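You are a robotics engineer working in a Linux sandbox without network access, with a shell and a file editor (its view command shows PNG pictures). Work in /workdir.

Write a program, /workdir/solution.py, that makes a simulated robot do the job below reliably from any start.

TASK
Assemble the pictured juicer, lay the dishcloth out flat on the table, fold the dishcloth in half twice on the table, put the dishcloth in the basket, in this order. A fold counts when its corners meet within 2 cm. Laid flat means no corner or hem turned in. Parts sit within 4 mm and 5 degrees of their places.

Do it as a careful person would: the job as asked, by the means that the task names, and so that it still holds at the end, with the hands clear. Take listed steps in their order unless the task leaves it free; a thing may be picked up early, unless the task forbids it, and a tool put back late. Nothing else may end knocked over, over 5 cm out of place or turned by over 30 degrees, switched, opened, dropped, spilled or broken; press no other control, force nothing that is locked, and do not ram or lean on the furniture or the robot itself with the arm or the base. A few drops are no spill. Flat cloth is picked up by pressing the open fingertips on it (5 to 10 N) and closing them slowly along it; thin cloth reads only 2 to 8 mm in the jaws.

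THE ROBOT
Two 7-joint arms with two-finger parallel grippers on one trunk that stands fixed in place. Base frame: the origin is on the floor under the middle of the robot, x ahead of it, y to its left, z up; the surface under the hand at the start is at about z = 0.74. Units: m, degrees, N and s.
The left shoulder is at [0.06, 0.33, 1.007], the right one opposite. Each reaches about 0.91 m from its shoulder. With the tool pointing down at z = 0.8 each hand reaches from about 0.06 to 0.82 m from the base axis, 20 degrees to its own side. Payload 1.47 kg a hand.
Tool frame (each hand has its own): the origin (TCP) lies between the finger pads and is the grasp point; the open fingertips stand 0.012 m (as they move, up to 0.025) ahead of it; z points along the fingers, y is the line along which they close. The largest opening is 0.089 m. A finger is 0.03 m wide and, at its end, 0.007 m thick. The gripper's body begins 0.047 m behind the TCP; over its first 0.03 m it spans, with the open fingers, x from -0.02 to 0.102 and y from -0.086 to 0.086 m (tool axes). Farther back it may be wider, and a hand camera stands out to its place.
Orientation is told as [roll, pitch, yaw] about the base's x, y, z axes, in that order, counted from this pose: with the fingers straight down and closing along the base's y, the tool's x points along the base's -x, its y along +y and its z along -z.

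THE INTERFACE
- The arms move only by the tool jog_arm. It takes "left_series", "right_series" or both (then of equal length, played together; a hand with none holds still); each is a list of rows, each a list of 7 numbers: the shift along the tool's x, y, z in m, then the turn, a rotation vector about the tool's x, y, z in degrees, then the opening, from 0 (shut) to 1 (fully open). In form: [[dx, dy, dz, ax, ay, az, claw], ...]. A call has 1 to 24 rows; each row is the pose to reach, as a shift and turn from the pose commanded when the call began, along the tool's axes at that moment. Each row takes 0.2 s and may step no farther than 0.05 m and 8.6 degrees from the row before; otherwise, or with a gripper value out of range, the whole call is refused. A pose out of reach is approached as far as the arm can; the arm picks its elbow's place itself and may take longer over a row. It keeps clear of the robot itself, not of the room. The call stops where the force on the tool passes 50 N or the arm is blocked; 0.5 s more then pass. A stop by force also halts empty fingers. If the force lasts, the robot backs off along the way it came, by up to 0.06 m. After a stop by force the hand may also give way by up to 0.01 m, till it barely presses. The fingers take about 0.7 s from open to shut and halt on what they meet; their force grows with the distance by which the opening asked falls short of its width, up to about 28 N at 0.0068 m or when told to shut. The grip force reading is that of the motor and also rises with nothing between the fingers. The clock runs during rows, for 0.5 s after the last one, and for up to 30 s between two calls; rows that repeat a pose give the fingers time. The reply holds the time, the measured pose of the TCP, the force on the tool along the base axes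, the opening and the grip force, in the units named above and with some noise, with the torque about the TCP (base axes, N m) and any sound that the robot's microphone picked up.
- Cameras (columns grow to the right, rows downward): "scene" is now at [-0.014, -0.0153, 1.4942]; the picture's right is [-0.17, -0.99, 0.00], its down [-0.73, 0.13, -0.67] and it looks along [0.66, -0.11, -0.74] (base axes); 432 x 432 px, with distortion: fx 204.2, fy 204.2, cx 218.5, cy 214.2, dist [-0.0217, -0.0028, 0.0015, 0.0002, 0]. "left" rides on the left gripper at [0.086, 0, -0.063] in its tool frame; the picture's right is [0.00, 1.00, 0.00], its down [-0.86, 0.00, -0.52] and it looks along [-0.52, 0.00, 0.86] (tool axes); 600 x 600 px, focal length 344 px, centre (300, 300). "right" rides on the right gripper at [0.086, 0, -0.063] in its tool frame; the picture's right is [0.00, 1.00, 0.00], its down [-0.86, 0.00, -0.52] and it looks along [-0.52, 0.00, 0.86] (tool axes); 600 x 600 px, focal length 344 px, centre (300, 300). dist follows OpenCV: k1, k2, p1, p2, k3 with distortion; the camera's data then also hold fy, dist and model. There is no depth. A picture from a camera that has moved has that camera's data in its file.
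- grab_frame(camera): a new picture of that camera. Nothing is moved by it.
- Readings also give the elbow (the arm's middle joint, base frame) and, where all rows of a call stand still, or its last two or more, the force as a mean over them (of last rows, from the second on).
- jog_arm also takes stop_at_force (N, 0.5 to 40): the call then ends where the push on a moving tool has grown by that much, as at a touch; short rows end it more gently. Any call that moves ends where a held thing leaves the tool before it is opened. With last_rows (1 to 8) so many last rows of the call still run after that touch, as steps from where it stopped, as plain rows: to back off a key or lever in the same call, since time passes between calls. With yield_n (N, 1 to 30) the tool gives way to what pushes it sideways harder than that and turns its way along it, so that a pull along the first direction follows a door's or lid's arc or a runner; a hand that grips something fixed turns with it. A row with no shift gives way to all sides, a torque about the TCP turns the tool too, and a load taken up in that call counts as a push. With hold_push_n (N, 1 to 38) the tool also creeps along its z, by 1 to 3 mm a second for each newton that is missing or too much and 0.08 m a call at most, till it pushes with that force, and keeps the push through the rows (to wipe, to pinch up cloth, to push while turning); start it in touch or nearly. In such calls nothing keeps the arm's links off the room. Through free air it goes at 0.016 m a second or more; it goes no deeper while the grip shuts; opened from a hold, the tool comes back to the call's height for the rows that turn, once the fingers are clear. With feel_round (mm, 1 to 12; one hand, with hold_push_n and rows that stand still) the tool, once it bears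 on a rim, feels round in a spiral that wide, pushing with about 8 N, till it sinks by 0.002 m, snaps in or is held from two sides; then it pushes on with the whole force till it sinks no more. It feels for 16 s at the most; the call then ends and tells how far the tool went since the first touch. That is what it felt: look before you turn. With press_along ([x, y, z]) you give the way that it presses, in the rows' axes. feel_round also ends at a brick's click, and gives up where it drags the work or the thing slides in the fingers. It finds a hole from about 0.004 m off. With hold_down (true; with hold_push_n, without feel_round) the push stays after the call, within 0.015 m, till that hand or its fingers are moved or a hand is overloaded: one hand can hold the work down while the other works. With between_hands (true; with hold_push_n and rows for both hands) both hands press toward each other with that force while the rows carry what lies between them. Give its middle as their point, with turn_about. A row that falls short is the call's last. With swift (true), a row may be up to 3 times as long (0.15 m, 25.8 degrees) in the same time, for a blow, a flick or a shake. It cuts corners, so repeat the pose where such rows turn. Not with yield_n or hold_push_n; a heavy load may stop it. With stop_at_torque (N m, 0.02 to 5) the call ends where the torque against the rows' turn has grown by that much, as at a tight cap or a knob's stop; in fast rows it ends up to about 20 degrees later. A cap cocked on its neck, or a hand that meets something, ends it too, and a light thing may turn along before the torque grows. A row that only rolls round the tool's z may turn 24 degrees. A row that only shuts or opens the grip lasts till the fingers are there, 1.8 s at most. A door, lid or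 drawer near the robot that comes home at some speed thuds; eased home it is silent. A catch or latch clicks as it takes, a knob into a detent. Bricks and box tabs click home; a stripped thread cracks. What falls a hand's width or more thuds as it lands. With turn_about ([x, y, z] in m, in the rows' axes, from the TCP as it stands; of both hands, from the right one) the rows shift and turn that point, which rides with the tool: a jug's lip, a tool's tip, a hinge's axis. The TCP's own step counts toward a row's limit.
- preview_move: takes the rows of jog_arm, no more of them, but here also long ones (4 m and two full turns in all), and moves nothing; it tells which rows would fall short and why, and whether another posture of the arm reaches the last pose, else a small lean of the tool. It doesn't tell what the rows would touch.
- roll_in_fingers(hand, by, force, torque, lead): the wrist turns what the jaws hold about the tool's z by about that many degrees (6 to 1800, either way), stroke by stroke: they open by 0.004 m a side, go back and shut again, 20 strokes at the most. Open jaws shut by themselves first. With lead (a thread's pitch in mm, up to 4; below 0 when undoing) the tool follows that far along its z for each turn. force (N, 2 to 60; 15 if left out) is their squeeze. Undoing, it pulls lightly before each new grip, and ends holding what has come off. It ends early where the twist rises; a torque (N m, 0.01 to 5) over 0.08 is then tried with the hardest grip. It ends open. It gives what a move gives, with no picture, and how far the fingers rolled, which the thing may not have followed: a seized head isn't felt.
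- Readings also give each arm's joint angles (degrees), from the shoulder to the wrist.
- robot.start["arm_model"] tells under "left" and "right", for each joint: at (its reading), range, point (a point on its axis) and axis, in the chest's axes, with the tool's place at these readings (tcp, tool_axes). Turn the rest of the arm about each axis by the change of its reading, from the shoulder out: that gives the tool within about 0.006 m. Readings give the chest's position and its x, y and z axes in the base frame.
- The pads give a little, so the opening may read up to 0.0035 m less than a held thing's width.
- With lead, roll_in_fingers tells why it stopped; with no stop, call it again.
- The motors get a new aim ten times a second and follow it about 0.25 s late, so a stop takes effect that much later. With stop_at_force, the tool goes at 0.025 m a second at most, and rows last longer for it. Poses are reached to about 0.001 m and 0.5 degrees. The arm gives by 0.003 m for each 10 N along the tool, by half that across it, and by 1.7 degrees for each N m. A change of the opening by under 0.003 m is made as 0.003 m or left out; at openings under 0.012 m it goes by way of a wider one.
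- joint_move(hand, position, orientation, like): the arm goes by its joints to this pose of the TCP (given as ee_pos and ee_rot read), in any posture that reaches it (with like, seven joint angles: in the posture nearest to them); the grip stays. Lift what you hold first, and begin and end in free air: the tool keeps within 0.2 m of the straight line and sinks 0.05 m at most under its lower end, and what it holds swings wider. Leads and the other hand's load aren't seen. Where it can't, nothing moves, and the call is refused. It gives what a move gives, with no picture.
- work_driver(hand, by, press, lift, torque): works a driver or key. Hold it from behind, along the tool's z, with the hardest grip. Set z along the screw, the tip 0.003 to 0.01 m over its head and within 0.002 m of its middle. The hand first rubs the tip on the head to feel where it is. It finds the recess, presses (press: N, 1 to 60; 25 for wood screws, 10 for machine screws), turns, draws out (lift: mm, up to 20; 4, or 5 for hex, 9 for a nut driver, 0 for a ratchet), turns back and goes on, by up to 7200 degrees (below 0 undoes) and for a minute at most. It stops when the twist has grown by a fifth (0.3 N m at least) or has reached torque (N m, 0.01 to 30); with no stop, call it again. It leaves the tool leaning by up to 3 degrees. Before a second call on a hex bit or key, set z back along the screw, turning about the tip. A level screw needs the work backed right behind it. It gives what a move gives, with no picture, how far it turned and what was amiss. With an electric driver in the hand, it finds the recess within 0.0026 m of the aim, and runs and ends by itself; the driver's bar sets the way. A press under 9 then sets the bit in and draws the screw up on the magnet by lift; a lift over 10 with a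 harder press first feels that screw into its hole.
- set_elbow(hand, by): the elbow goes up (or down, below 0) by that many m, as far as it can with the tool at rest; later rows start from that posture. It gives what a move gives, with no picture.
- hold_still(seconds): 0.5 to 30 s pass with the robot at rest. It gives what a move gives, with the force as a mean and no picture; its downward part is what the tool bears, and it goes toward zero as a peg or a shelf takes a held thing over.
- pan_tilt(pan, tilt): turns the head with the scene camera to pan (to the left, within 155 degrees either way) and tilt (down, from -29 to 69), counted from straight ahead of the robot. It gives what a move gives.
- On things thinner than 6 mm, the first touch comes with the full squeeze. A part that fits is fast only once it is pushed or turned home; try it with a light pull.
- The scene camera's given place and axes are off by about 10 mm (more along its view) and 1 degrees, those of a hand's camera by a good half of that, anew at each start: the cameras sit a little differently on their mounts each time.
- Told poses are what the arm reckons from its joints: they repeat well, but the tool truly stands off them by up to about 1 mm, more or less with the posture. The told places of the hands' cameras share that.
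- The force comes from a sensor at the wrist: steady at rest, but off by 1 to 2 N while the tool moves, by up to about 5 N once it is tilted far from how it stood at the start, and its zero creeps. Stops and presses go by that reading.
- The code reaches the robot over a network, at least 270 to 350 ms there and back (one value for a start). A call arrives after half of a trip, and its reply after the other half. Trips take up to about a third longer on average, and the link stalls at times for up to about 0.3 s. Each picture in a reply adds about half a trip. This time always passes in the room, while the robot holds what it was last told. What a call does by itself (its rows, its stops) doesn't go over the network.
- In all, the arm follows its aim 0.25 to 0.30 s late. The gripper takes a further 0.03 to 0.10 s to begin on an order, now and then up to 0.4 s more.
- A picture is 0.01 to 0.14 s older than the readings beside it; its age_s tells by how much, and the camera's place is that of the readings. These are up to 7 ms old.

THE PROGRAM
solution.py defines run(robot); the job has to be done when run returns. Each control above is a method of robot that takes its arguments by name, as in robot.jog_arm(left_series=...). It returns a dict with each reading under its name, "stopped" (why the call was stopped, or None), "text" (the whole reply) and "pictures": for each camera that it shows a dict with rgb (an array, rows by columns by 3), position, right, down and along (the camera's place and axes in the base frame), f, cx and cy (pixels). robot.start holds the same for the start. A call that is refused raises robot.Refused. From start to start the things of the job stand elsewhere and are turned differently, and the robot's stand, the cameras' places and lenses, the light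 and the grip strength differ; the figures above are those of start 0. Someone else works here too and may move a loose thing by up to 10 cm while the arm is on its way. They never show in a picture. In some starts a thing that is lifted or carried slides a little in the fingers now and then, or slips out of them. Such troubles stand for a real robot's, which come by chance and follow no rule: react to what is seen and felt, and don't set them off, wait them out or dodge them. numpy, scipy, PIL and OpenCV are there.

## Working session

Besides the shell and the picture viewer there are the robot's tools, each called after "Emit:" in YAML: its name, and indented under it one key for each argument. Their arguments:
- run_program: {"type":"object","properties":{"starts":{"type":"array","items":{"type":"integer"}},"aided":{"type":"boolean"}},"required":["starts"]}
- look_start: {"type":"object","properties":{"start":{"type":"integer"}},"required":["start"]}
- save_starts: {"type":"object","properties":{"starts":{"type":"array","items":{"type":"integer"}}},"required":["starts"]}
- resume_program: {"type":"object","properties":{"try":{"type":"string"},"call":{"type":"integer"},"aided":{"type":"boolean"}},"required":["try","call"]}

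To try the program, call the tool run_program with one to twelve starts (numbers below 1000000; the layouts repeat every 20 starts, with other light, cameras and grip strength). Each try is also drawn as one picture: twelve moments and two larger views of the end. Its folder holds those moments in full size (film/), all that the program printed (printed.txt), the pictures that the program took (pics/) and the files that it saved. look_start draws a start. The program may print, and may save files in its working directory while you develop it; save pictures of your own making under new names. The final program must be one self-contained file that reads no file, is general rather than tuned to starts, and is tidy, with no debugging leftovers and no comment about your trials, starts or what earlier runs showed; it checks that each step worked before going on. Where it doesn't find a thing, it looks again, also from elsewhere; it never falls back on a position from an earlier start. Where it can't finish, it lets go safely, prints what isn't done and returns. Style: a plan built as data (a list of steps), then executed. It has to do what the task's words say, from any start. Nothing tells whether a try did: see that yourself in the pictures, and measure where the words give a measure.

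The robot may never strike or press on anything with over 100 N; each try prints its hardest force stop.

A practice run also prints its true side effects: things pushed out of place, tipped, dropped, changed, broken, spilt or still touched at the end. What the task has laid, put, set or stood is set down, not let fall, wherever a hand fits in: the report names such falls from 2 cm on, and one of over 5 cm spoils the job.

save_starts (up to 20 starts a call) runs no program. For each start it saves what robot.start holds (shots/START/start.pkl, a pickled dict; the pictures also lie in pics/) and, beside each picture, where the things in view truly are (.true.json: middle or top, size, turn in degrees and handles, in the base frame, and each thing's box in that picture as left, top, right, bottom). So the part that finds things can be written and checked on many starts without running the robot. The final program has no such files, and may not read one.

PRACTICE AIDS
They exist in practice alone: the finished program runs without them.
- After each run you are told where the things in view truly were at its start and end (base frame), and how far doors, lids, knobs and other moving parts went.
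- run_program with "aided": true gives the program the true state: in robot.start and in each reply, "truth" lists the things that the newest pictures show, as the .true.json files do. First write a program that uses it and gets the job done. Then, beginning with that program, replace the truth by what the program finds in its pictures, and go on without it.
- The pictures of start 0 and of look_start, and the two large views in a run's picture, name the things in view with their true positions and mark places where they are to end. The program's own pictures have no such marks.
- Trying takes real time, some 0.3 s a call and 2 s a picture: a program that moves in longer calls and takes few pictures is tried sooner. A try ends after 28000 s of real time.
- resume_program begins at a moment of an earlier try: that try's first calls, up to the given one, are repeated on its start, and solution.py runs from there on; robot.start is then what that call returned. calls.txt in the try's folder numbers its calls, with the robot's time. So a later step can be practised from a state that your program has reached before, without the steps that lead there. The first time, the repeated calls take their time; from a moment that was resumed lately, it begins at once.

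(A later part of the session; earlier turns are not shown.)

```bash
cd /workdir; sed -n 1,360p src/e_cloth.py
```

```text
# ---------------------------------------------------------------- handling the cloth

PINCH_OPENING = 0.042
PINCH_FORCE = 8
PINCH_PITCHES = (0, 6, -6, 12, -12, 18, -18)
HEM_DEPTH = -0.005
TOP_LAYER_DEPTH = 0.014
CORNER_INSETS = (0.011, 0.024, 0.04, 0.055)
JUICER_SHAPE = ((0.095, TABLE + 0.11), (0.068, TABLE + 0.15), (0.03, TABLE + 0.18))
SHELF_FRONT = 0.27
HANG_HEIGHT = TABLE + 0.39
CLEAR_OF_ARMS = 0.25
TRAILS = {"left": ((0.15, -0.27), (0.15, -0.03)), "right": ((0.15, -0.43), (0.15, -0.03))}
RIDGE_INSET = 0.016
RIDGE_RISE = ((-0.03, 0.056), (-0.06, 0.104), (-0.09, 0.136), (-0.12, 0.147))
RIDGE_FALL = ((-0.075, 0.13), (-0.035, 0.102), (-0.005, 0.065), (0.015, 0.028), (0.025, 0.012))
SLIDE_OPENING = 0.05
SLIDE_INSET = 0.095
BESIDE_BASE = -0.518
STOW_ASIDES = (0.022, 0.012)
OVERHANG = 0.027
SCOOP_DEPTH = 0.021
SCOOP_LEAN = 45
SCOOP_PATH = ((-0.06, 0.03), (-0.06, -0.04), (-0.007, -0.04), (-0.006, 0.0))
STOW_LEANS = (4, 22)
STOW_PLACE = 0.74
STOW_YAW = -100
RIM_OPENING = 0.034
ROUNDS = 30


@dataclass(frozen=True)
class Pinch:
    """The open hand's pose on the cloth, and how it shifts as the fingers shut."""
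    tool: np.ndarray
    draw: np.ndarray


def hem_pinch(hem, inward, yaw, depth, lean, pitch):
    """A pinch that draws the outer finger in from `depth` inside a hem, at a yaw near the given one."""
    yaw += wrap(bearing(across(inward)) - yaw, 180)
    tool = tips_at(hem + (depth + PINCH_OPENING / 2) * inward, TABLE + FINGER_WIDTH / 2 * abs(toward(pitch)[1]),
                   yaw, pitch * toward(yaw) + lean * inward, PINCH_OPENING)
    return Pinch(tool, PINCH_OPENING / 2 * inward)


def tips_of(tool, opening=0.0):
    """A tool's pose, moved to the middle between its fingertips."""
    return tool + np.r_[tip_ahead(opening) * axes_of(tool)[:, 2], 0, 0, 0]


def laying_curve(drop, room, power=1.4):
    """How far back and how high a hand passes so that hanging cloth comes to lie behind it.

    What `room` there is beyond the cloth's `drop` goes into drawing it along, first and last.
    """
    angles, last = np.linspace(0, math.pi / 2, 15), np.clip((room - drop) / 2, 0, 0.025)
    run = min(room, drop)
    curve = np.c_[last + run * (1 - np.sin(angles) ** (2 / power)), (drop - 0.02) * np.cos(angles) ** (2 / power)]
    return np.vstack([(room, curve[0, 1]), curve, (0, 0)])


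class Cloth:
    """The dishcloth, its basket, and both hands' work on them."""

    def __init__(self, body, juicer):
        self.body, self.juicer = body, juicer
        self.outline = self.basket = self.basket_home = self.edge = self.end = None
        self.pinches, self.tried, self.perch, self.depth = {}, [], 0.0, HEM_DEPTH
        self.rounds, self.asides = iter(range(ROUNDS)), iter(STOW_ASIDES)

    # Looking

    def search(self):
        """Find the cloth, the basket and the table's near right corner from high above."""
        self.body.park("left")
        views = survey(self.body, "right", CLOTH_SURVEY)
        self.basket = find_basket(views, (0.75, -0.3), (0.22, 0.25))
        self.basket_home = self.basket_home or self.basket
        self.edge, self.end = table_corner(views)
        log("table", self.edge, self.end)
        self.outline = Outline(views, (0.45, -0.3), step=0.002)

    def views_of(self, xy, *stations):
        """Pictures by the right hand from stations (shift, slant), with the left hand out of the way."""
        if self.body.aim["left"][1] < 0.3:
            self.body.park("left")
        tools = [viewpoint(np.r_[xy + shift, TABLE], 0.46, 180, slant) for shift, slant in stations]
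        return self.body.survey("right", map(self.body.arms["right"].nearest, tools))

    def look(self):
        """Measure the cloth's outline from two sides; look farther afield if it is not to be seen."""
        for _ in range(3):
            views = self.views_of(self.outline.centre, ((-0.1, -0.08), 15), ((-0.1, 0.08), 31))
            try:
                self.outline = Outline(views, self.outline.centre)
            except Trouble:
                self.search()
                continue
            log("look", SPY.outline(self.outline))
            if self.outline.whole:
                return self.outline
        raise Trouble("the dishcloth is not to be seen as a whole")

    def corner_below(self, hand, corner):
        """A corner as the hovering hand sees it."""
        seen = Outline([self.body.look(hand)], corner.place, half=0.1).same_as(corner)
        log("below", hand, corner.place, seen is not corner and (seen.place, round(seen.quality, 2)), SPY.cloth())
        return seen

    # Pinching

    def clearance(self, tool, opening):
        """The hand's distance from the juicer, the basket's wall and the shelf at the table's end."""
        points = hand_points(tool, opening)
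        radial = np.linalg.norm(points[:, :2] - self.juicer.seen[STAND].foot[:2], axis=1)
        gaps = [np.maximum(radial - radius, points[:, 2] - top) for radius, top in JUICER_SHAPE]
        gaps.append(np.maximum(abs(self.basket.distance(points[:, :2]) + 0.008) - 0.008,
                               points[:, 2] - BASKET_RIM - 0.005))
        gaps.append(np.maximum(points[:, 1] - self.end + 0.01, self.edge + SHELF_FRONT - points[:, 0]))
        return float(np.min(gaps))

    def plan_corner(self, hand, corner, yaw, deeper=0.0, lean=2):
        """A pinch with room and reach on that side of a corner which runs along the yaw, or None."""
        arm = self.body.arms[hand]
        hem, side = sorted((corner.onward, corner.backward), key=lambda way: -abs(way @ toward(yaw)))
        inward = across(hem) * np.sign(across(hem) @ side)
        for extra, inset, pitch in itertools.product((0, 0.01, 0.02), CORNER_INSETS, PINCH_PITCHES):
            if pitch * toward(yaw) @ hem > 0:
                inset += 0.01  # The fingertips touch with that edge alone which is next to the corner.
            pinch = hem_pinch(corner.place + inset * hem, inward, yaw, self.depth + deeper + extra, lean, pitch)
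            if (not arm.strain(pinch.tool) and not arm.strain(shifted(pinch.tool, z=0.08))
                    and self.clearance(pinch.tool, PINCH_OPENING) > 0.004 and self.body.reaches(hand, pinch.tool)):
                return pinch
        return None

    def hover(self, hand, tool, opening=PINCH_OPENING, elbow_out=0.0):
        body, level = self.body, self.juicer.level()
        above = body.arms[hand].nearest(at_height(tool, level + 0.05))
        if elbow_out and body.arms[hand].solve(above, elbow_out=elbow_out) is not None:
            body.swing(hand, above, elbow_out)
        body.travel(hand, shifted(tool, z=0.08), level, opening)

    def pinch(self, pinches):
        """Press the open fingertips on the cloth and shut them slowly; tell whether they all hold it."""
        body, shares = self.body, np.r_[np.zeros(7), np.linspace(0, 1, 12)]
        self.pinches.update(pinches)
        body.follow({hand: [shifted(pinch.tool, z=0.04), shifted(pinch.tool, z=0.012)]
                     for hand, pinch in pinches.items()}, step=0.02)
        body.follow({hand: [np.r_[shifted(body.aim[hand], share * pinch.draw), (1 - share) * PINCH_OPENING]
                            for share in shares] for hand, pinch in pinches.items()},
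                    wait=2, hold_push_n=PINCH_FORCE, press_along=(-UP @ axes_of(body.aim[min(pinches)])).tolist())
        self.perch = max(body.tool(hand)[2] - pinch.tool[2] for hand, pinch in pinches.items())
        for _ in range(2):
            if not body.follow({hand: [np.r_[shifted(pinch.tool, pinch.draw, 0.012), 0]]
                                for hand, pinch in pinches.items()}, wait=1):
                break
        log("pinched", [(hand, body.width(hand)) for hand in pinches], SPY.cloth())
        if all(map(self.holds, pinches)):
            return True
        body.follow({hand: [np.r_[body.aim[hand], PINCH_OPENING]] for hand in pinches}, wait=3)
        body.follow({hand: [shifted(pinch.tool, z=0.08)] for hand, pinch in pinches.items()})
        return False

    def holds(self, hand):
        return self.body.opening[hand] == 0 and 0.0007 < self.body.width(hand) < 0.02

    def take_corner(self, hand, corner, yaw, elbow_out=0.0):
        """Look at a corner from close by and pinch it; try deeper, or leaning if a finger rested on a ridge."""
        self.hover(hand, self.plan_corner(hand, corner, yaw).tool, elbow_out=elbow_out)
        deeper, lean = 0.0, 2
        for _ in range(3):
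            corner = self.corner_below(hand, corner)
            pinch = self.plan_corner(hand, corner, yaw, deeper, lean)
            if not pinch:
                break
            if self.pinch({hand: pinch}):
                return
            if self.perch > 0.004:
                lean = min(lean + math.degrees(self.perch / PINCH_OPENING), 16)
            else:
                deeper, lean = deeper + 0.007, 2
        raise Trouble(f"the {hand} hand has not got hold of the dishcloth")

    # Carrying

    def tips(self, hand):
        return tips_of(self.body.aim[hand])

    def holding_pose(self, hand, tips):
        return self.body.arms[hand].leaning(tips[:2], tips[2], tips[5], tips[3:5])

    def carry(self, ways, **options):
        """Lead the fingertips that hold the cloth through poses."""
        tools = {hand: [self.holding_pose(hand, tips) for tips in way] for hand, way in ways.items()}
        self.body.follow(tools, **options)
        stopped = str(self.body.reading["stopped"])
        if not all(map(self.holds, ways)) or "left the tool" in stopped:
            raise Trouble("the dishcloth has slipped from a hand")
        miss = max(length(self.body.tool(hand)[:3] - way[-1][:3]) for hand, way in tools.items())
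        if "blocked" in stopped or "passed its limit" in stopped or (miss > 0.03 and "stop_at_force" not in options):
            raise Trouble("a hand is held up with the dishcloth")

    def hem_ways(self, span, lines):
        """Both hands' ways as they hold a hem along lines (x, y, z, direction); one behind the other, they lean apart."""
        ways = {"left": [], "right": []}
        for *middle, z, direction in lines:
            apart = ramp(direction, -90, -20) * ramp(z, TABLE + 0.06, TABLE + 0.28)
            near, far = (middle + side * span / 2 * toward(direction) for side in (-1, 1))
            ways["left"].append(pose(near, z, direction + 180, (0, -60 * apart * ramp(-near[1], 0.02, 0.35))))
            ways["right"].append(pose(far, z, direction + 180, (15 * apart, 30 * apart)))
        return ways

    def smooth_out(self, outwards):
        """Let go by pressing on the table and pushing the hem outward with the leading finger."""
        body, shares = self.body, np.r_[np.zeros(4), np.linspace(0, 1, 12)]
        body.follow({hand: [np.r_[shifted(body.aim[hand], opening / 2 * way), opening]
                            for opening in shares * PINCH_OPENING] for hand, way in outwards.items()},
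                    wait=1, hold_push_n=4)
        body.follow({hand: [shifted(body.aim[hand], z=0.06)] for hand in outwards}, step=0.015)
        log("released", SPY.cloth())

    def let_go(self, ways, opening, stroke=0.0):
        """Open with the trailing finger still, so that what was held tips over, and stroke that flat."""
        body = self.body
        body.follow({hand: [np.r_[shifted(body.aim[hand], shift * way), opening]
                            for shift in (opening / 2, opening / 2 + stroke)] for hand, way in ways.items()}, step=0.004)
        body.follow({hand: [shifted(body.aim[hand], z=0.06)] for hand in ways}, step=0.02)
        log("released", SPY.cloth())

    def outward(self, hand):
        """Where the side of the hand is that was outside the hem as it pinched."""
        pinch = self.pinches[hand]
        return -toward(bearing(pinch.draw) + self.body.aim[hand][5] - pinch.tool[5])

    def put_down(self):
        """Trail what a hand still holds onto the table, and let go of it."""
        body, keeper = self.body, next(filter(self.holds, reversed(HANDS)), None)
        for hand in HANDS:
            if hand != keeper:
                body.grip(hand, max(body.opening[hand], PINCH_OPENING))
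                body.park(hand)
        if keeper:
            if self.tips(keeper)[2] > TABLE + 0.1:
                self.trail(keeper)
            self.lead(keeper, pose(self.tips(keeper), TABLE + 0.008, body.aim[keeper][5]))
            body.grip(keeper, PINCH_OPENING)
            body.move(keeper, shifted(body.aim[keeper], z=0.06), step=0.02)
        log("released", SPY.cloth())

    def recover(self):
        """Let go of the cloth and see how it lies; if it hangs over the table's edge, slide it back first."""
        self.put_down()
        if self.look().points[:, 0].min() < self.edge - 0.016 and self.outline.centre[1] < self.lane()[0][1] + 0.07:
            tail, head = self.outline.ends(toward(180))
            self.slide(head, unit(head - tail), head + (0.025, 0), unit(head - tail))
            self.look()

    def lead(self, hand, *way):
        """Lead one hand's fingertips through poses, or as near to them as it gets."""
        self.body.move(hand, *(self.body.arms[hand].nearest(self.holding_pose(hand, tips)) for tips in way), step=0.03)

    def trail(self, hand):
        """Draw the cloth that hangs from one hand out on the table."""
        start, end = (self.place() + shift for shift in TRAILS[hand])
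        yaw, way = self.body.aim[hand][5], unit(end - start)
        self.lead(hand, *(pose(end - back * way, TABLE + 0.008 + up, yaw)
                          for back, up in laying_curve(0.4, length(end - start))))

    # Spreading

    def place(self):
        """The near left corner of the place where the cloth is to lie."""
        return np.array([max(self.edge + 0.012, CLEAR_OF_ARMS), min(self.juicer.seen[STAND].foot[1] - 0.125, -0.04)])

    def can_take(self, hem):
        """Whether both hands reach their spots, with the left one clear of the right arm."""
        yaw = bearing(hem.left.place - hem.right.place)
        left, right = (spot.place - self.body.arms["right"].points[0, :2] for spot in (hem.left, hem.right))
        return (length(left) > 0.2 and left @ across(unit(right)) > 0.055
                and self.plan_corner("left", hem.left, yaw) and self.plan_corner("right", hem.right, yaw))

    def best_hem(self, short=False):
        """The two spots that most surely share a hem, or a short one, and that the hands can take; or None."""
        choices = []
        for hem, merit in self.outline.likely_hems():
            merit *= not (short and hem.long)
            places, apart = np.r_[hem.left.place, hem.right.place], length(hem.left.place - hem.right.place)
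            merit *= hem.left.quality * hem.right.quality * ramp(apart, 0.19, 0.22) * ramp(apart, 0.415, 0.402)
            choices.append((merit * 0.5 ** sum(length(places - each) < 0.06 for each in self.tried), hem))
        for merit, hem in sorted(choices, key=lambda choice: -choice[0]):
            if merit > 0.02 and self.can_take(hem):
                log("side", round(merit, 3), hem.left.place, hem.left.sense, hem.right.place, hem.right.sense, hem.share, hem.long)
                self.tried.append(np.r_[hem.left.place, hem.right.place])
                return hem
        return None

    def span(self):
        return length(self.tips("right")[:3] - self.tips("left")[:3])

    def tension(self):
        """How hard the hem pulls the hands together."""
        self.body.reading = self.body.robot.hold_still(seconds=0.5)
        return (self.body.force("left") - self.body.force("right")) @ unit(
            self.tips("right")[:3] - self.tips("left")[:3]) / 2

    def hang(self, direction):
        """Lift the cloth by both hands and draw its hem taut; tell how far apart they are."""
        line, span = np.r_[self.place() + (0.17, -0.12), HANG_HEIGHT, direction], min(self.span() - 0.01, 0.3)
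        gaps = self.basket.distance(self.outline.points)
        away = 0.06 * (gaps.min() < 0.01) * unit(self.outline.points[gaps.argmin()] - self.basket.centre)
        self.carry({hand: [at_height(shifted(self.tips(hand), away), TABLE + up) for up in (0.03, 0.1)] + way
                    for hand, way in self.hem_ways(span, [line]).items()}, step=0.03, wait=3)
        slack = self.tension()
        log("hung", span, slack, SPY.cloth())
        for _ in range(5):
            self.carry(self.hem_ways(0.42, [line]), stop_at_force=3, step=0.01)
            pull = self.tension() - slack
            log("stretched", self.span(), pull, SPY.cloth())
            if pull > 1 or self.span() > 0.41:
                break
        return self.span() - pull / 600 - 0.002

    def laying_ways(self, span, end, way, drop, room, skew):
        """Ways that lay the hanging cloth down toward an end line, from as far back as the left hand reaches.

        The right hand may begin farther back than the left one, by up to `skew`.
        """
        for lack in np.arange(0, 0.2, 0.01):
            run, twist = room - lack + min(lack, skew) / 2, math.degrees(math.asin(min(lack, skew) / span))
            lines = [end + np.r_[-back * way, up, -twist * back / run] for back, up in laying_curve(drop, run)]
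            ways = self.hem_ways(span, [lines[0] + (0, 0, 0.04, 0), *lines])
            if not self.body.arms["left"].strain(self.holding_pose("left", ways["left"][0])):
                break
        log("room", room, lack, twist, end)
        return ways

    def ways_inward(self, span, share, flap):
        """Ways that lay the cloth in its place, by a long hem that ends on the near side."""
        wide, deep = CLOTH_SIZE
        end = np.r_[self.place() + (flap, -span / 2 - share * (wide - span)), TABLE + 0.008, -90]
        return self.laying_ways(span, end, toward(180), deep - flap, deep + 0.05, 0.0)

    def ways_leftward(self, span, share, flap):
        """Ways that lay the cloth by a short hem, which ends as far left as the juicer leaves room for the hands."""
        wide, deep = CLOTH_SIZE
        x = max(self.edge - 0.02, CLEAR_OF_ARMS) + span / 2 + share * (deep - span)
        for y in self.place()[1] - np.arange(0, 0.035, 0.01):
            ways = self.hem_ways(span, [(x, y - PINCH_OPENING / 2, TABLE + 0.008, 0)])
            if all(self.clearance(self.holding_pose(hand, way[0]), PINCH_OPENING) > 0.008 for hand, way in ways.items()):
                break
        return self.laying_ways(span, np.array([x, y - flap, TABLE + 0.008, 0]), toward(90), wide - flap,
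                                min(wide + 0.05, y - flap - self.end - 0.1), 0.45 * span)

    def shake_out(self, hem):
        """Take the cloth by two spots of a hem, let it hang and lay it down again."""
        direction = bearing(hem.right.place - hem.left.place)
        crowded = direction > -70 or not hem.long
```

```bash
cd /workdir; sed -n 361,700p src/e_cloth.py; cat src/f_plan.py
```

```text
        self.take_corner("right", hem.right, direction + 180, elbow_out=0.18 * crowded)
        if crowded:
            tips = self.tips("right")
            self.carry({"right": [pose(tips, TABLE + 0.03, tips[5], (0, 30 * ramp(tips[1] - self.end, 0.1, 0.25)))]})
        self.take_corner("left", hem.left, direction + 180)
        span, flap = self.hang(np.clip(direction, -90, -20)), PINCH_OPENING + self.depth
        long = hem.long or span > 0.31
        way, ways = toward(180 if long else 90), (self.ways_inward if long else self.ways_leftward)(span, hem.share, flap)
        self.carry({hand: way[:1] for hand, way in ways.items()}, step=0.03, wait=4)
        log("over", SPY.cloth())
        self.carry({hand: way[1:] for hand, way in ways.items()}, step=0.045)
        log("laid", SPY.cloth())
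        if long and self.outward("right") @ way < 0:
            self.let_go(dict.fromkeys(HANDS, way), PINCH_OPENING, flap + 0.016)
        else:
            self.smooth_out(dict.fromkeys(HANDS, way))

    def draw_out(self):
        """Lift the cloth with the right hand, by a corner if one can be had, and trail it onto the table."""
        for corner in sorted(self.outline.corners, key=lambda corner: -corner.quality):
            yaw = 180 + wrap(bearing(corner.onward), 180)
            if self.plan_corner("right", corner, yaw):
                log("draw", corner.place)
                self.take_corner("right", corner, yaw)
                self.carry({"right": [at_height(self.tips("right"), HANG_HEIGHT)]}, step=0.03)
                return self.put_down()
        raise Trouble("no corner of the dishcloth can be taken")

    def look_at_basket(self):
        """Measure where the basket stands; tell the views."""
        views = self.views_of(self.basket.centre, ((0, -0.08), -10), ((0, 0.08), -15))
        self.basket = find_basket(views, self.basket.centre, 0.13)
        return views

    def move_basket(self, goal):
        """Take the basket by its near rim, clear of the cloth, and slide it until it is seen in a new place."""
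        body = self.body
        for _ in range(3):
            if length(self.basket.centre - goal.centre) < 0.014 and abs(self.basket.yaw - goal.yaw) < 7:
                return
            log("nudge", goal)
            aside = max((0, 0.04, -0.04, 0.08, -0.08), key=lambda aside: min(
                0.04, np.linalg.norm(self.outline.points - self.basket.near_rim(aside), axis=1).min()))
            ends = [pose(each.near_rim(aside), BASKET_RIM - 0.014, each.yaw + 180) for each in (self.basket, goal)]
            lean = max((self.holding_pose("right", tips)[3:5] for tips in ends), key=length)
            start, end = (tips_at(tips, tips[2], tips[5], lean) for tips in ends)
            self.hover("right", start, RIM_OPENING)
            if not body.move("right", shifted(start, z=0.03), start, stop_at_force=6):
                body.grip("right", 0, rows=4)
                log("rim", body.width("right"))
                body.move("right", *np.linspace(start, end, 9), step=0.006)
                body.grip("right", RIM_OPENING, rows=3)
            body.move("right", shifted(body.aim["right"], z=0.06))
            self.look_at_basket()

    def make_room(self):
        """Look at the basket, and slide it back as far as it stands where the cloth is to be worked."""
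        self.look_at_basket()
        lack = max(self.place()[0] + CLOTH_SIZE[1] + 0.04, self.edge + CLOTH_SIZE[0] + 0.012) - self.basket.front()
        if lack > 0.014:
            self.move_basket(replace(self.basket, centre=self.basket.centre + (lack + 0.004, 0)))

    def iron(self, spot, way):
        """Hold the cloth down at a spot with one finger, and stroke it some way with the other."""
        tools = [tips_at(spot, TABLE + 0.001, bearing(way) + side) for side in (90, 270)]
        for tool in sorted(tools, key=lambda tool: abs(self.body.arms["right"].roll(tool))):
            stroked = shifted(tool, PINCH_OPENING / 2 * way)
            if (min(self.clearance(tool, 0.0), self.clearance(stroked, PINCH_OPENING)) > 0.004
                    and self.body.reaches("right", tool, stroked)):
                self.hover("right", tool, 0.0)
                self.body.move("right", shifted(tool, z=0.008), step=0.02)
                return self.smooth_out({"right": way})

    def is_flat(self):
        """Whether the cloth was last seen flat, and where the hands can fold it."""
        outline, middle = self.outline, self.place() + CLOTH_SIZE[::-1] / (2, -2)
        return (outline.fills(CLOTH_SIZE, 0.0095, 0.011, 0.0088) and outline.points[:, 0].min() > self.edge - 0.012
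                and abs(outline.askew) < 20 and length(outline.centre - middle) < 0.08 and self.ridge_pinches())

    def iron_corners(self):
        """If the cloth lies flat but for curled corners, stroke those outward and look again."""
        if self.outline.fills(CLOTH_SIZE, 0.012, 0.011, 0.03) and self.outline.curls():
            for corner, way, cut in self.outline.curls():
                log("iron", corner, cut)
                self.iron(corner - min(2 * cut + 0.014, 0.05) * way, way)
            self.look()

    def choose_hem(self, count, remedy):
        """The far long hem if it lies open: laid down at the near side, it is turned over and can be stroked flat."""
        hem = not remedy and self.outline.far_hem(0.03 + 0.012 * ((count + 2) % 3))
        log("far", remedy, hem and (hem.left.place, hem.right.place, hem.share, bool(self.can_take(hem))))
        return hem if hem and self.can_take(hem) else self.best_hem(short=remedy == "short hem")

    def spread(self):
        """Shake the cloth out until it is seen to lie flat.

        Where a round gets nowhere, the next takes the top layer of a cloth that lies double, or a short hem
        of one that lies nearly open.  When it comes to that again, the cloth is drawn out by one corner.
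        """
        remedies, last = [], 0.0
        for count in self.rounds:
            self.look()
            self.make_room()
            self.iron_corners()
            if self.is_flat():
                return
            openness, remedy = self.outline.openness, None
            if abs(openness - last) < 0.05 and openness < 0.94:
                remedy = "top layer" if openness < 0.7 else "short hem"
                remedies.append(remedy)
            last = 0.0 if remedy else openness
            self.depth = TOP_LAYER_DEPTH if remedy == "top layer" else HEM_DEPTH
            hem = (not remedy or remedies.count(remedy) % 2) and self.choose_hem(count, remedy)
            try:
                self.shake_out(hem) if hem else self.draw_out()
            except Trouble:
                log("SLIP", sys.exc_info()[1])
                self.put_down()
        raise Trouble("the dishcloth does not lie flat")

    # Folding

    def ridge_pinches(self):
        """Pinches at both ends of the flat cloth's middle line; none unless there is room for them."""
        left, right = self.outline.ends(toward(-90))
        along = unit(right - left)
        tools = {hand: tips_at(spot, TABLE, bearing(-along), opening=PINCH_OPENING)
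                 for hand, spot in (("right", right - RIDGE_INSET * along), ("left", left + RIDGE_INSET * along))}
        if all(self.clearance(tool, PINCH_OPENING) > 0.004 and self.body.reaches(hand, tool)
               for hand, tool in tools.items()):
            return {hand: Pinch(tool, np.zeros(2)) for hand, tool in tools.items()}
        return {}

    def fold_lengthwise(self):
        """Pinch up the middle line with both hands, let the halves hang and lay them down together."""
        pinches = self.ridge_pinches()
        yaw = pinches["right"].tool[5]
        away = toward(yaw - 90)
        for hand, pinch in pinches.items():
            self.hover(hand, pinch.tool)
            if not self.outline.shows_in(self.body.look(hand)):
                raise Trouble("the dishcloth has moved")
        if not self.pinch(pinches):
            raise Trouble("the hands have not got hold of the dishcloth")
        for path, step, wait in ((RIDGE_RISE, 0.02, 5), (RIDGE_FALL, 0.0495, 1)):
            self.carry({hand: [pose(pinch.tool[:2] + out * away, TABLE + up, yaw) for out, up in path]
                        for hand, pinch in pinches.items()}, step=step, wait=wait)
            log("ridge", SPY.cloth())
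        self.let_go(dict.fromkeys(HANDS, away), 0.03, 0.026)
        self.look()
        if not self.is_strip():
            raise Trouble("the corners of the first fold do not meet")

    def is_strip(self):
        """Whether the cloth was last seen neatly folded once, lying either way."""
        measures = np.array([CLOTH_SIZE / (1, 2), (0.018, 0.014), (0.012, 0.009)])
        return self.outline.fills(*measures, 0.024) or self.outline.fills(*measures[:, ::-1], 0.024)

    def slide(self, end, way, goal, goal_way):
        """Press on the folded cloth behind an end that points some way, and lead that end to a goal."""
        body, path = self.body, []
        start, stop = end - SLIDE_INSET * way, goal - SLIDE_INSET * goal_way
        twist = wrap(bearing(goal_way) - bearing(way))
        tool = tips_at(start, TABLE + 0.004, 90 + wrap(bearing(goal_way), 180) - twist, opening=SLIDE_OPENING)
        self.hover("right", tool, SLIDE_OPENING)
        if not self.outline.shows_in(body.look("right")):
            raise Trouble("the dishcloth has moved")
        for share in np.linspace(0, 1, 9)[1:]:
            place = start + share * (stop - start)
            rim = place + (self.outline.points - start) @ turn(-share * twist * UP)[:2, :2]
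            back = sum(self.basket.distance(rim - (each, 0)).min() < 0.003 for each in np.arange(10) * 0.003) * 0.003
            path.append(pose(place - start - (back, 0), 0, share * twist))
        body.move("right", shifted(tool, z=0.008), step=0.02)
        body.move("right", body.aim["right"], wait=9, hold_push_n=4)
        body.move("right", *(body.aim["right"] + shift for shift in path), step=0.012, hold_push_n=4)
        body.move("right", shifted(body.aim["right"], z=0.06))
        log("slid", SPY.cloth())

    def lane(self):
        """Where the folded cloth is to meet the table's edge, beside the base, and the way that it runs from there."""
        brink = np.array([self.edge, max(BESIDE_BASE - 0.022, self.end + 0.083)])
        return brink, unit((CLOTH_SIZE[0], max(brink[1], self.end + 0.11) - brink[1]))

    def is_in_lane(self):
        """Whether the strip was last seen straight, with one end at the table's edge."""
        if not self.outline.fills(CLOTH_SIZE[::-1] / (2, 1), 0.016, 0.012, 0.024):
            return False
        (tail, head), (brink, way) = self.outline.ends(toward(180)), self.lane()
        return length(head - brink) < 0.05 and unit(tail - head) @ way > 0.98

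    def turn_to_edge(self):
        """Lead the strip's right end to the table's edge, and then its other end straight behind that."""
        brink, way = self.lane()
        if length(self.outline.sides[0]) > CLOTH_SIZE[1] or length(self.outline.ends(-way)[1] - brink) > 0.05:
            tail, head = self.outline.ends(toward(-90) if length(self.outline.sides[0]) > CLOTH_SIZE[1] else -way)
            self.slide(head, unit(head - tail), brink - 0.018 * way, -way)
            self.outline.centre = brink + (CLOTH_SIZE[0] / 2, 0.03)
            self.look()
        for _ in range(3):
            farthest = sorted((corner.place for corner in self.outline.quad), key=lambda place: length(place - brink))[2:]
            far_right, far_left = sorted(farthest, key=lambda place: bearing(place - brink))
            self.slide((far_left + far_right) / 2, across(unit(far_right - far_left)),
                       brink + (CLOTH_SIZE[0] - 0.012) * way, way)
            self.look()
            if self.is_in_lane():
                return
        raise Trouble("the dishcloth does not lie straight at the table's edge")

    def jut_out(self):
        """Pull the near end over the table's edge, in the lane if it is far off that; tell where the ends are then."""
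        (tail, head), (brink, onward) = self.outline.ends(toward(180)), self.lane()
        way = unit(head - tail)
        meets = head + way * (self.edge - head[0]) / way[0]
        if -0.03 < meets[1] - brink[1] < 0.012 and -way @ onward > 0.98:
            brink, onward = meets, -way
        log("jut", tail, head, meets, brink)
        self.slide(head, way, brink - OVERHANG * onward, -onward)
        return brink + (length(head - tail) - OVERHANG) * onward, brink - OVERHANG * onward

    def scoop(self, tail, head):
        """Take the end that juts out between the fingers, from below and above; tell how deep they hold it."""
        body, inward = self.body, unit(tail - head)
        brink = head + inward * (self.edge - head[0]) / inward[0]

        def jaws(low, opening):
            onward, up = low + opening / 2 * toward(SCOOP_LEAN)
            return np.r_[tips_at(brink + onward * inward, TABLE + up, bearing(inward) + 90, SCOOP_LEAN * inward,
                                 opening), opening]

        way = [jaws(low, 0.085) for low in SCOOP_PATH]
        body.travel("right", way[0][:6], TABLE + 0.16, 0.085)
        SPY.snap()
        if body.move("right", *way[1:], step=0.012):
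            body.move("right", *way[1::-1], step=0.012)
            raise Trouble("the right hand is held up at the table's edge")
        body.move("right", *(jaws(SCOOP_PATH[-1], opening) for opening in np.linspace(0.085, 0, 10)), wait=3)
        log("scooped", body.width("right"), SPY.cloth())
        SPY.snap()
        if not self.holds("right"):
            raise Trouble("the right hand has not got hold of the dishcloth")
        return length(brink - head) + SCOOP_PATH[-1][0]

    def fold_across(self):
        """Take one end at the table's edge and lay it over onto the other."""
        tail, head = self.jut_out()
        depth, inward = self.scoop(tail, head), unit(tail - head)
        start = self.tips("right")
        end = pose(tail - (depth + 0.003) * inward, TABLE + 0.01, start[5], -15 * inward)
        self.carry({"right": [shifted(start + share * (end - start), z=0.12 * math.sin(share * math.pi) ** 0.8)
                              for share in (1 - np.cos(np.linspace(0, 3.14, 15)[1:])) / 2]}, step=0.02, wait=1)
        log("over", SPY.cloth())
        SPY.snap()
        self.let_go({"right": inward}, PINCH_OPENING)
        SPY.snap()
        self.outline.centre = (3 * tail + head) / 4
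        self.look()
        if not self.is_packet():
            raise Trouble("the corners of the second fold do not meet")

    def is_packet(self):
        """Whether the cloth was last seen neatly folded twice, and clear of the basket."""
        return (self.outline.fills(CLOTH_SIZE[::-1] / 2, (0.014, 0.016), (0.014, 0.009), 0.02)
                and self.basket.distance(self.outline.points).min() > 0)

    # Stowing

    def basket_way(self, depth, aside):
        """Poses that trail the hanging cloth over the basket's left end, pitched no more than the reach needs.

        The fingers lean toward the cloth's free end, so that its layers are bent little and keep together.
        """
        drop, arm = CLOTH_SIZE[0] / 2 - depth, self.body.arms["right"]
        for pitch in range(0, 27, 3):
            lengthwise, way = (toward(self.basket.yaw + angle) for angle in (0, 0.55 * pitch))
            end = self.basket.centre + (0.08 - depth) * lengthwise - aside * across(way) - (pitch / 2000, 0)
            hang = drop * toward(pitch)[0] + CLOTH_SIZE[1] / 4 * toward(pitch)[1]
            poses = [pose(end - back * way, BASKET_FLOOR + 0.015 + up, bearing(way) + 270,
                          pitch * across(way) - np.interp(up, (0, 0.13), STOW_LEANS) * lengthwise)
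                     for back, up in laying_curve(hang + 0.004, 0.2)]
            if not any(arm.strain(tips_at(tips, tips[2], tips[5], tips[3:5])) for tips in poses[9:]):
                break
        log("basket way", pitch, 1)
        return [shifted(poses[0], z=0.045), *poses], way

    def fetch_basket(self):
        """Look at the basket, and draw it near and straight enough for the hand to work in it."""
        self.look_at_basket()
        x, y = self.basket.centre
        self.move_basket(Basket(np.array([min(x, STOW_PLACE), y]), min(self.basket.yaw, STOW_YAW)))

    def return_basket(self):
        """Slide the basket back to where it belongs."""
        self.move_basket(self.basket_home)
        if length(self.basket.centre - self.basket_home.centre) > 0.04 or abs(self.basket.yaw - self.basket_home.yaw) > 24:
            raise Trouble("the basket does not stand in its place")

    def stow(self):
        """Take the folded cloth by its creased end and lay it in the basket, trailing it over the rim."""
        tail, head = self.jut_out()
        self.fetch_basket()
        aside = np.clip(BESIDE_BASE - head[1], 0, next(self.asides, 0.0))
        log("aside", aside, STOW_LEANS)
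        laying, way = self.basket_way(self.scoop(tail + (0, aside), head + (0, aside)), aside)
        start, rise = self.tips("right"), laying[0][2] - TABLE
        lifting = [pose(start[:2] + (back, 0), start[2] + up, start[5], start[3:5] * (1 - up / rise))
                   for back, up in laying_curve(rise, 0.13)[::-1]]
        self.carry({"right": [*lifting, laying[0]]}, step=0.02, wait=3)
        log("over", SPY.cloth())
        SPY.snap()
        self.carry({"right": laying[1:]}, step=0.03)
        log("laid", SPY.cloth())
        SPY.snap()
        self.let_go({"right": way}, 0.03, 0.01)
        SPY.snap()
        self.outline = Outline(self.look_at_basket(), self.basket.centre, z=BASKET_FLOOR + 0.003)
        log("look", SPY.outline(self.outline))
        log("stowed", self.basket.distance(self.outline.points).max())
        if self.basket.distance(self.outline.points).max() > 0.01:
            raise Trouble("the dishcloth is not in the basket")
        if not self.outline.fills(CLOTH_SIZE / 2, 0.03, 0.025, 0.03):
            raise Trouble("the dishcloth has not kept its folds")


# ---------------------------------------------------------------- the plan

SETBACKS = 6


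@dataclass(frozen=True)
class Step:
    """An action that raises Trouble unless it has worked, and how to recover from that.

    After a trouble, work goes on with the last step that finds things as it needs them.
    """
    goal: str
    action: Callable
    recover: Callable
    ready: Callable = lambda: True


def make_plan(body, juicer, cloth):
    return [
        Step("find the juicer's parts", juicer.search, juicer.put_back),
        Step("true up the left camera", juicer.true_up, juicer.put_back),
        *(Step(f"fit the {fitting.part.name}", partial(juicer.fit, fitting), juicer.put_back) for fitting in FITTINGS),
        Step("find the dishcloth and the basket", cloth.search, juicer.put_back),
        Step("lay the dishcloth out flat", cloth.spread, cloth.put_down),
        Step("fold the dishcloth once", cloth.fold_lengthwise, cloth.recover, cloth.is_flat),
        Step("turn the dishcloth to the table's edge", cloth.turn_to_edge, cloth.recover, cloth.is_strip),
        Step("fold the dishcloth again", cloth.fold_across, cloth.recover, cloth.is_in_lane),
        Step("put the dishcloth in the basket", cloth.stow, cloth.recover, cloth.is_packet),
        Step("slide the basket back", cloth.return_basket, cloth.put_down),
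        Step("take the hands clear", partial(body.park, "right"), cloth.put_down),
    ]


def attempt(action, goal, troubles):
    """Whether an action has worked."""
    try:
        log("STEP", goal)
        action()
    except troubles as trouble:
        print(f"could not {goal}: {trouble}")
        log("TROUBLE", trouble)
        return False
    return True


def execute(plan, troubles):
    """Work through the steps; tell which are not done."""
    count, setbacks = 0, 0
    while count < len(plan) and setbacks <= SETBACKS:
        if attempt(plan[count].action, plan[count].goal, troubles):
            count += 1
            continue
        setbacks += 1
        for _ in range(3):
            if attempt(plan[count].recover, "let go and look again", troubles):
                break
        while not plan[count].ready():
            count -= 1
    return [step.goal for step in plan[count:]]


def run(robot):
    body = Body(robot)
    juicer = Juicer(body)
    undone = execute(make_plan(body, juicer, Cloth(body, juicer)), (Trouble, ValueError, robot.Refused))
    print("not done: " + "; ".join(undone) if undone else "done")
```

```bash
cd /workdir; cat dev/slides.py; cat dev/hook.py; cat dev/x20.py; cat dev/x2.py; cat dev/f3.py; cat dev/looks.py
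```

```text
import sys,re,glob,numpy as np,collections
SEAT={'cup':.756,'strainer':.819,'sieve':.823,'lime cone':.823,'lemon cone':.823,'dome':.835,'grip':.8895}
D=collections.defaultdict(list); N=collections.Counter(); per=collections.defaultdict(list)
for f in sorted(glob.glob('/workdir/runs/0[3-9]*_start*/log.txt')):
    part=None
    for l in open(f):
        if l.startswith('====='): part=l[6:].strip()
        m=re.match(r'(touch|pushed|felt) (-?[\d.]+) \(\(\[([^\]]*)\]\), (\d+)',l)
        if m and part:
            z=float(m[3].split(',')[2]); high=(z-SEAT[part])*1000; s=float(m[2])
            if m[1]=='touch': N[part]+=1; per[f.split('/')[3]].append(s-high)
            if s>2.4 and m[1]!='felt': D[part].append(f"{m[1][0]}{s:.1f}/{high:.0f}")
for p in SEAT: print(p,N[p],' '.join(D[p]) if p not in('lime cone','grip') else '')
print(len(per),{k[:3]+'_'+k[9:]:[round(x) for x in v if x>2.4] for k,v in per.items() if max(v)>2.9})


# ---- practice-only logging ----
import pickle, time, traceback, sys
np.set_printoptions(precision=4, suppress=True, linewidth=200)
LOG = open("log.txt", "w", buffering=1)
NAMES={'stand':'juicer stand','cup':'juice cup','strainer':'pip strainer','sieve':'pulp sieve','lime cone':'lime cone','lemon cone':'lemon cone','dome':'dust dome','grip':'dome grip'}
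def log(*a): print(' '.join(map(str,a)).replace('np.float64','').replace('array','').replace('Sighting',''), file=LOG)
class Spy:
    def __init__(s, robot):
        s._r = robot; s.start = robot.start; s.Refused = robot.Refused; s.n = 0; s.truth = {}; s.t = 0; s.hist=[]; s.t0=time.time(); s.note(robot.start)
    def note(s, r):
        for t in r.get('truth') or []: s.truth[t['name']] = t
        if r.get('truth'): s.hist.append((s.n, r['truth'], {k:v for k,v in r.items() if k.endswith(('ee_pos','ee_rot','width','time_s'))}))
    def __getattr__(s, name):
        f = getattr(s._r, name)
        def call(**kw):
            keep_state(s.n)
            try: r = f(**kw)
            except s.Refused as e:
                s.n += 1; log(f'  #{s.n} {name} REFUSED', e); raise
            s.n += 1; s.note(r); s.t = r.get('time_s', s.t)
            if name == 'grab_frame': log(f'  #{s.n} pic', kw['camera']); return r
            hs = [h for h in HANDS if h + '_series' in kw or kw.get('hand') == h] or ['left']
            o = {k: v for k, v in kw.items() if k not in ('left_series', 'right_series', 'position', 'orientation', 'like', 'hand', 'press_along')}
            extra = [l.replace('out of reach, approached as far as the arm can', 'OOR') for l in r['text'].split('\n') if not l.startswith(('left_', 'right_', 'time_s', 'chest', 'head', 'truth')) and l.strip() and 'stops so far' not in l and 'all rows' not in l.lower() and 'joints allow' not in l]
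            log(f'  #{s.n} {s.t} {name[:5]}', len(kw.get(hs[0] + '_series', [])), o or '', *[f"{h[0]} {r[h+'_ee_pos']} {r[h+'_ee_rot']} F{r.get(h+'_mean force', r[h+'_wrist_force'])} w{r[h+'_grip_width']}" for h in hs], 'STOP ' + r['stopped'].split('; the commanded')[0].replace('the force on the tool changed by as much as was asked','force') if r['stopped'] else '', ' | '.join(l for l in extra if not (r['stopped'] and l[:15] in r['stopped']))[:300], {k:v for k,v in r.items() if k not in s.start and k not in ('truth','stopped','text') and 'mean' not in k and 'allow' not in k and 'stopped' not in k and 'reach' not in k and k not in ('heard','stops so far')} or '')
            return r
        return call
    def foot(s, part):
        t = s.truth.get(NAMES[part.name])
        if not t: return None
        c = np.array([*t['centre'][:2], t['foot_top_z'][0]])
        if part.name == 'cup': c[:2] -= 0.018 * toward(t['yaw'])
        return c, t['tilt'], t['yaw']
real_run = run
def run(robot):
    global SPY
    SPY = Spy(robot)
    try: experiment(SPY)
    except Exception:
        log(traceback.format_exc()); print(traceback.format_exc().strip().split('\n')[-1][:200])
    finally:
        keep_state(SPY.n); pickle.dump(STATES, open('states.pkl', 'wb'))
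        pickle.dump(SPY.hist, open('truth.pkl', 'wb'))
        if BODIES: pickle.dump(BODIES[0].cameras, open('cameras.pkl', 'wb'))
        log('wall', round(time.time() - SPY.t0), 'sim', SPY.t)
BODIES = []
_init = Body.__init__
def _init2(self, robot): _init(self, robot); BODIES.append(self)
Body.__init__ = _init2
def _cloth(s):
    t = s.truth.get('dishcloth')
    return t and ('CLOTH', t['own_corners'], t['lies_open'], t['top_z'])
def _outline(s, o):
    return ('OUT area %.4f whole %d askew %.0f' % (o.openness * CLOTH_SIZE.prod(), o.whole, o.askew), [(*np.round(c.place, 3).tolist(), round(float(c.quality), 2)) for c in o.corners], s.cloth())
Spy.cloth, Spy.outline = _cloth, _outline
def fake_juicer(robot, b):
    J = Juicer(b); t = robot.truth['juicer stand']
    J.seen[STAND] = Sighting(np.r_[t['centre'][:2], TABLE]); J.level = lambda: 0.973
    return J
STANDS = [[0.383, -0.042], [0.458, 0.15], [0.43, 0.047], [0.431, 0.0], [0.409, 0.132], [0.329, 0.007], [0.442, -0.045], [0.309, -0.029], [0.386, 0.048], [0.295, 0.149], [0.317, 0.143], [0.308, -0.037], [0.337, -0.003], [0.338, 0.189], [0.407, -0.016], [0.445, 0.125], [0.491, 0.149], [0.384, 0.125], [0.344, 0.033], [0.413, 0.077]]
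def layout_index(robot):
    return int(np.argmin(np.linalg.norm(np.array(STANDS) - robot.truth['juicer stand']['centre'][:2], axis=1)))
def real_juicer(robot, b):
    J = Juicer(b); J.search(); J.true_up(); J.level = lambda: 0.973
    return J
STATES = {}; LIVE = {}
def _track(cls):
    init = cls.__init__
    def init2(self, *a): init(self, *a); LIVE[cls.__name__] = self
    cls.__init__ = init2
for _c in (Body, Juicer, Cloth): _track(_c)
def _plain(v):
    if isinstance(v, dict): return ('dict', [(_plain(k), _plain(x)) for k, x in v.items()])
    if isinstance(v, (list, tuple)): return (type(v).__name__, [_plain(x) for x in v])
    if isinstance(v, Part): return ('part', v.name)
    if isinstance(v, Fitting): return ('fitting', v.part.name)
    if isinstance(v, (Arm, Sighting, Outline, Corner, Basket, Pinch, Hem)): return ('obj', type(v).__name__, _plain(dict(v.__dict__)))
    return ('raw', v)
def _live(v):
    if v[0] == 'dict': return {_live(k): _live(x) for k, x in v[1]}
    if v[0] in ('list', 'tuple'): return {'list': list, 'tuple': tuple}[v[0]](map(_live, v[1]))
    if v[0] == 'fitting': return next(f for f in FITTINGS if f.part.name == v[1])
    if v[0] == 'part': return next(p for p in PARTS if p.name == v[1])
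    if v[0] == 'obj': o = object.__new__(globals()[v[1]]); o.__dict__.update(_live(v[2])); return o
    return v[1]
def keep_state(n):
    with suppress(Exception): STATES[n] = pickle.dumps({k: _plain({a: x for a, x in o.__dict__.items() if not callable(x) and a not in ('robot', 'body', 'juicer', 'views', 'level', 'reading')}) for k, o in LIVE.items()})
def restored(robot):
    import base64, zlib
    n, blob = pickle.loads(zlib.decompress(base64.b64decode(STATE))); st = pickle.loads(blob); robot.n = n
    b, J, C = (object.__new__(c) for c in (Body, Juicer, Cloth))
    for o in (b, J, C): o.__dict__.update(_live(st[type(o).__name__])); LIVE[type(o).__name__] = o
    b.robot, b.reading, J.body, J.views, C.body, C.juicer = robot, robot.start, b, [], b, J
    if len(J.stack) < 8: J.level = lambda: 0.973
    BODIES.append(b)
    return b, J, C
SNAP = []
def _snap(s):
    for cam in SNAP: s.grab_frame(camera=cam)
Spy.snap = _snap
def true_corners(): return np.array(SPY.truth['dishcloth']['own_corners'])
def try_pinch(b, C, hand, spot, inward, yaw, inner, opening, lean, force, steps=12):
    yaw = yaw + wrap(bearing(across(inward)) - yaw, 180)
    tool = tips_at(spot + (inner - opening / 2) * inward, TABLE + 0.0006, yaw, lean * inward, opening)
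    b.move(hand, np.r_[shifted(tool, z=0.04), opening], shifted(tool, z=0.012), step=0.02, wait=1)
    shares = np.r_[np.zeros(7), np.linspace(0, 1, steps)]
    C.rub(hand, b.aim[hand], np.outer(shares, opening / 2 * inward), opening * (1 - shares), force)
    lifted = shifted(tool, opening / 2 * inward, 0.012)
    for _ in range(2):
        if not b.move(hand, np.r_[lifted, 0], wait=1): break
    C.pinches[hand] = Pinch(tips_at(spot + (inner - PINCH_OPENING / 2) * inward, TABLE, yaw, (0, 0), PINCH_OPENING), inward, spot)
    return lifted
def experiment(robot):
    global SETBACKS, ROUNDS
    SETBACKS = 3; ROUNDS = 11
    real_run(robot)
def experiment(robot):
    b = Body(robot); J = Juicer(b)
    J.search(); J.true_up()
    if int(robot.start['right_ee_pos'][0] * 1e4) % 2 == 5: pass
    rng = np.random.default_rng(int(J.seen[STAND].foot[0] * 1e4))
    orig = J.seat_of; tried = set()
    def seat_of(f):
        s = orig(f)
        if f not in tried and INJECT:
            tried.add(f); e = INJECT * toward(rng.uniform(0, 360)); log('inject', e); s = replace(s, foot=s.foot + np.r_[e, 0])
        return s
    J.seat_of = seat_of
    for f in FITTINGS: J.fit(f)
    b.park('left')
    log('FINAL', [(p.name, robot.foot(p)) for p in PARTS])
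INJECT = 0
"""f3.py RUN: corner offsets in the packet's own frame (toward crease 2, toward the hems, up), layers from the table up as folded"""
import sys,re,glob,ast,itertools,numpy as np
def cloth(l):
    m=re.search(r"\('CLOTH', (\[\[.*?\]\]), ([\d.]+), ([\d.]+)\)",l)
    return m and np.array(ast.literal_eval(m[1]))
I=lambda v:re.sub(r' +',' ',str(np.round(1000*np.array(v)).astype(int))).replace('[ ','[')
D=lambda c:round(1000*max(np.linalg.norm(a-b) for a,b in itertools.combinations(c,2)))
for d in sorted(glob.glob(f'/workdir/runs/{int(sys.argv[1]):03d}_start*'),key=lambda s:int(s.split('start')[1])):
    L=open(d+'/log.txt').read().split('\n'); j=[i for i,l in enumerate(L) if l.startswith('jut')]
    if not j: continue
    s=j[-1]; c=cloth(next(l for l in L[s::-1] if l.startswith('slid'))); o=np.argsort(c[:,2]); out=[]
    f=lambda c,u,v:' '.join(I([(p-c.mean(0))[:2]@u,(p-c.mean(0))[:2]@v]) for p in c[o])+f' D{D(c)}'
    U=np.array([-1,0]),np.array([0,1])
    out.append('F2 '+f(c,*U)+' z'+I(c[o,2]-.74)); yaw=sense=None
    for l in L:
        if re.match(r'basket [\d.]+ ',l): yaw=np.radians(float(re.search(r'yaw=(-?\d+)',l)[1]))
    for l in L[s:]:
        if l.startswith('basket way'): out.append('pitch '+l[11:]); sense=int(l.split()[3])
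        if l.startswith('scooped'): out.append('sc '+f(cloth(l),*U))
        if l.startswith('released') and sense: out.append('IN '+f(cloth(l),sense*np.array([np.cos(yaw),np.sin(yaw)]),np.array([np.sin(yaw),-np.cos(yaw)])*-1)+' z'+I(cloth(l)[o,2]-.745))
    print(d.split('start')[1],' | '.join(out))
"""looks.py RUN [starts]: top-down crop of every look() of the right camera"""
exec(open('/workdir/dev/env.py').read())
import re
run=int(sys.argv[1]); ims=[]; sel=[a for a in sys.argv[2:] if a.isdigit()]; last=[int(a) for a in sys.argv[2:] if a[0]=='-']
for d in sorted(glob.glob(f'/workdir/runs/{run:03d}_start*')):
    if sel and d.split('start')[1] not in sel: continue
    F=files(d,'right'); cam=camera(d,'right'); k=0; idx=[]
    for l in open(d+'/log.txt'):
        if 'pic right' in l: k+=1; n=re.match(r'  #(\d+)',l)[1]
        if l.startswith('look'): idx.append((k-1,n))
    off=len(F)-k
    for i,n in (idx[last[0]:] if last else idx):
        V=[View(load(F[j+off]),*cam) for j in (i-1,i)]
        try: O=Outline(V,(0.45,-0.3))
        except Trouble: continue
        half=max(0.13,np.ptp(O.points,axis=0).max()*0.62); im=draw_outline(O,V[0],half=half,step=half/200)
        cv2.putText(im,'%s @%s %.2f'%(d.split('start')[1],n,O.openness),(5,16),0,.6,(255,255,255),2); ims.append(im)
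sheet(ims,cols=5 if len(ims)>8 else 4,size=300 if len(ims)>8 else 340)
```

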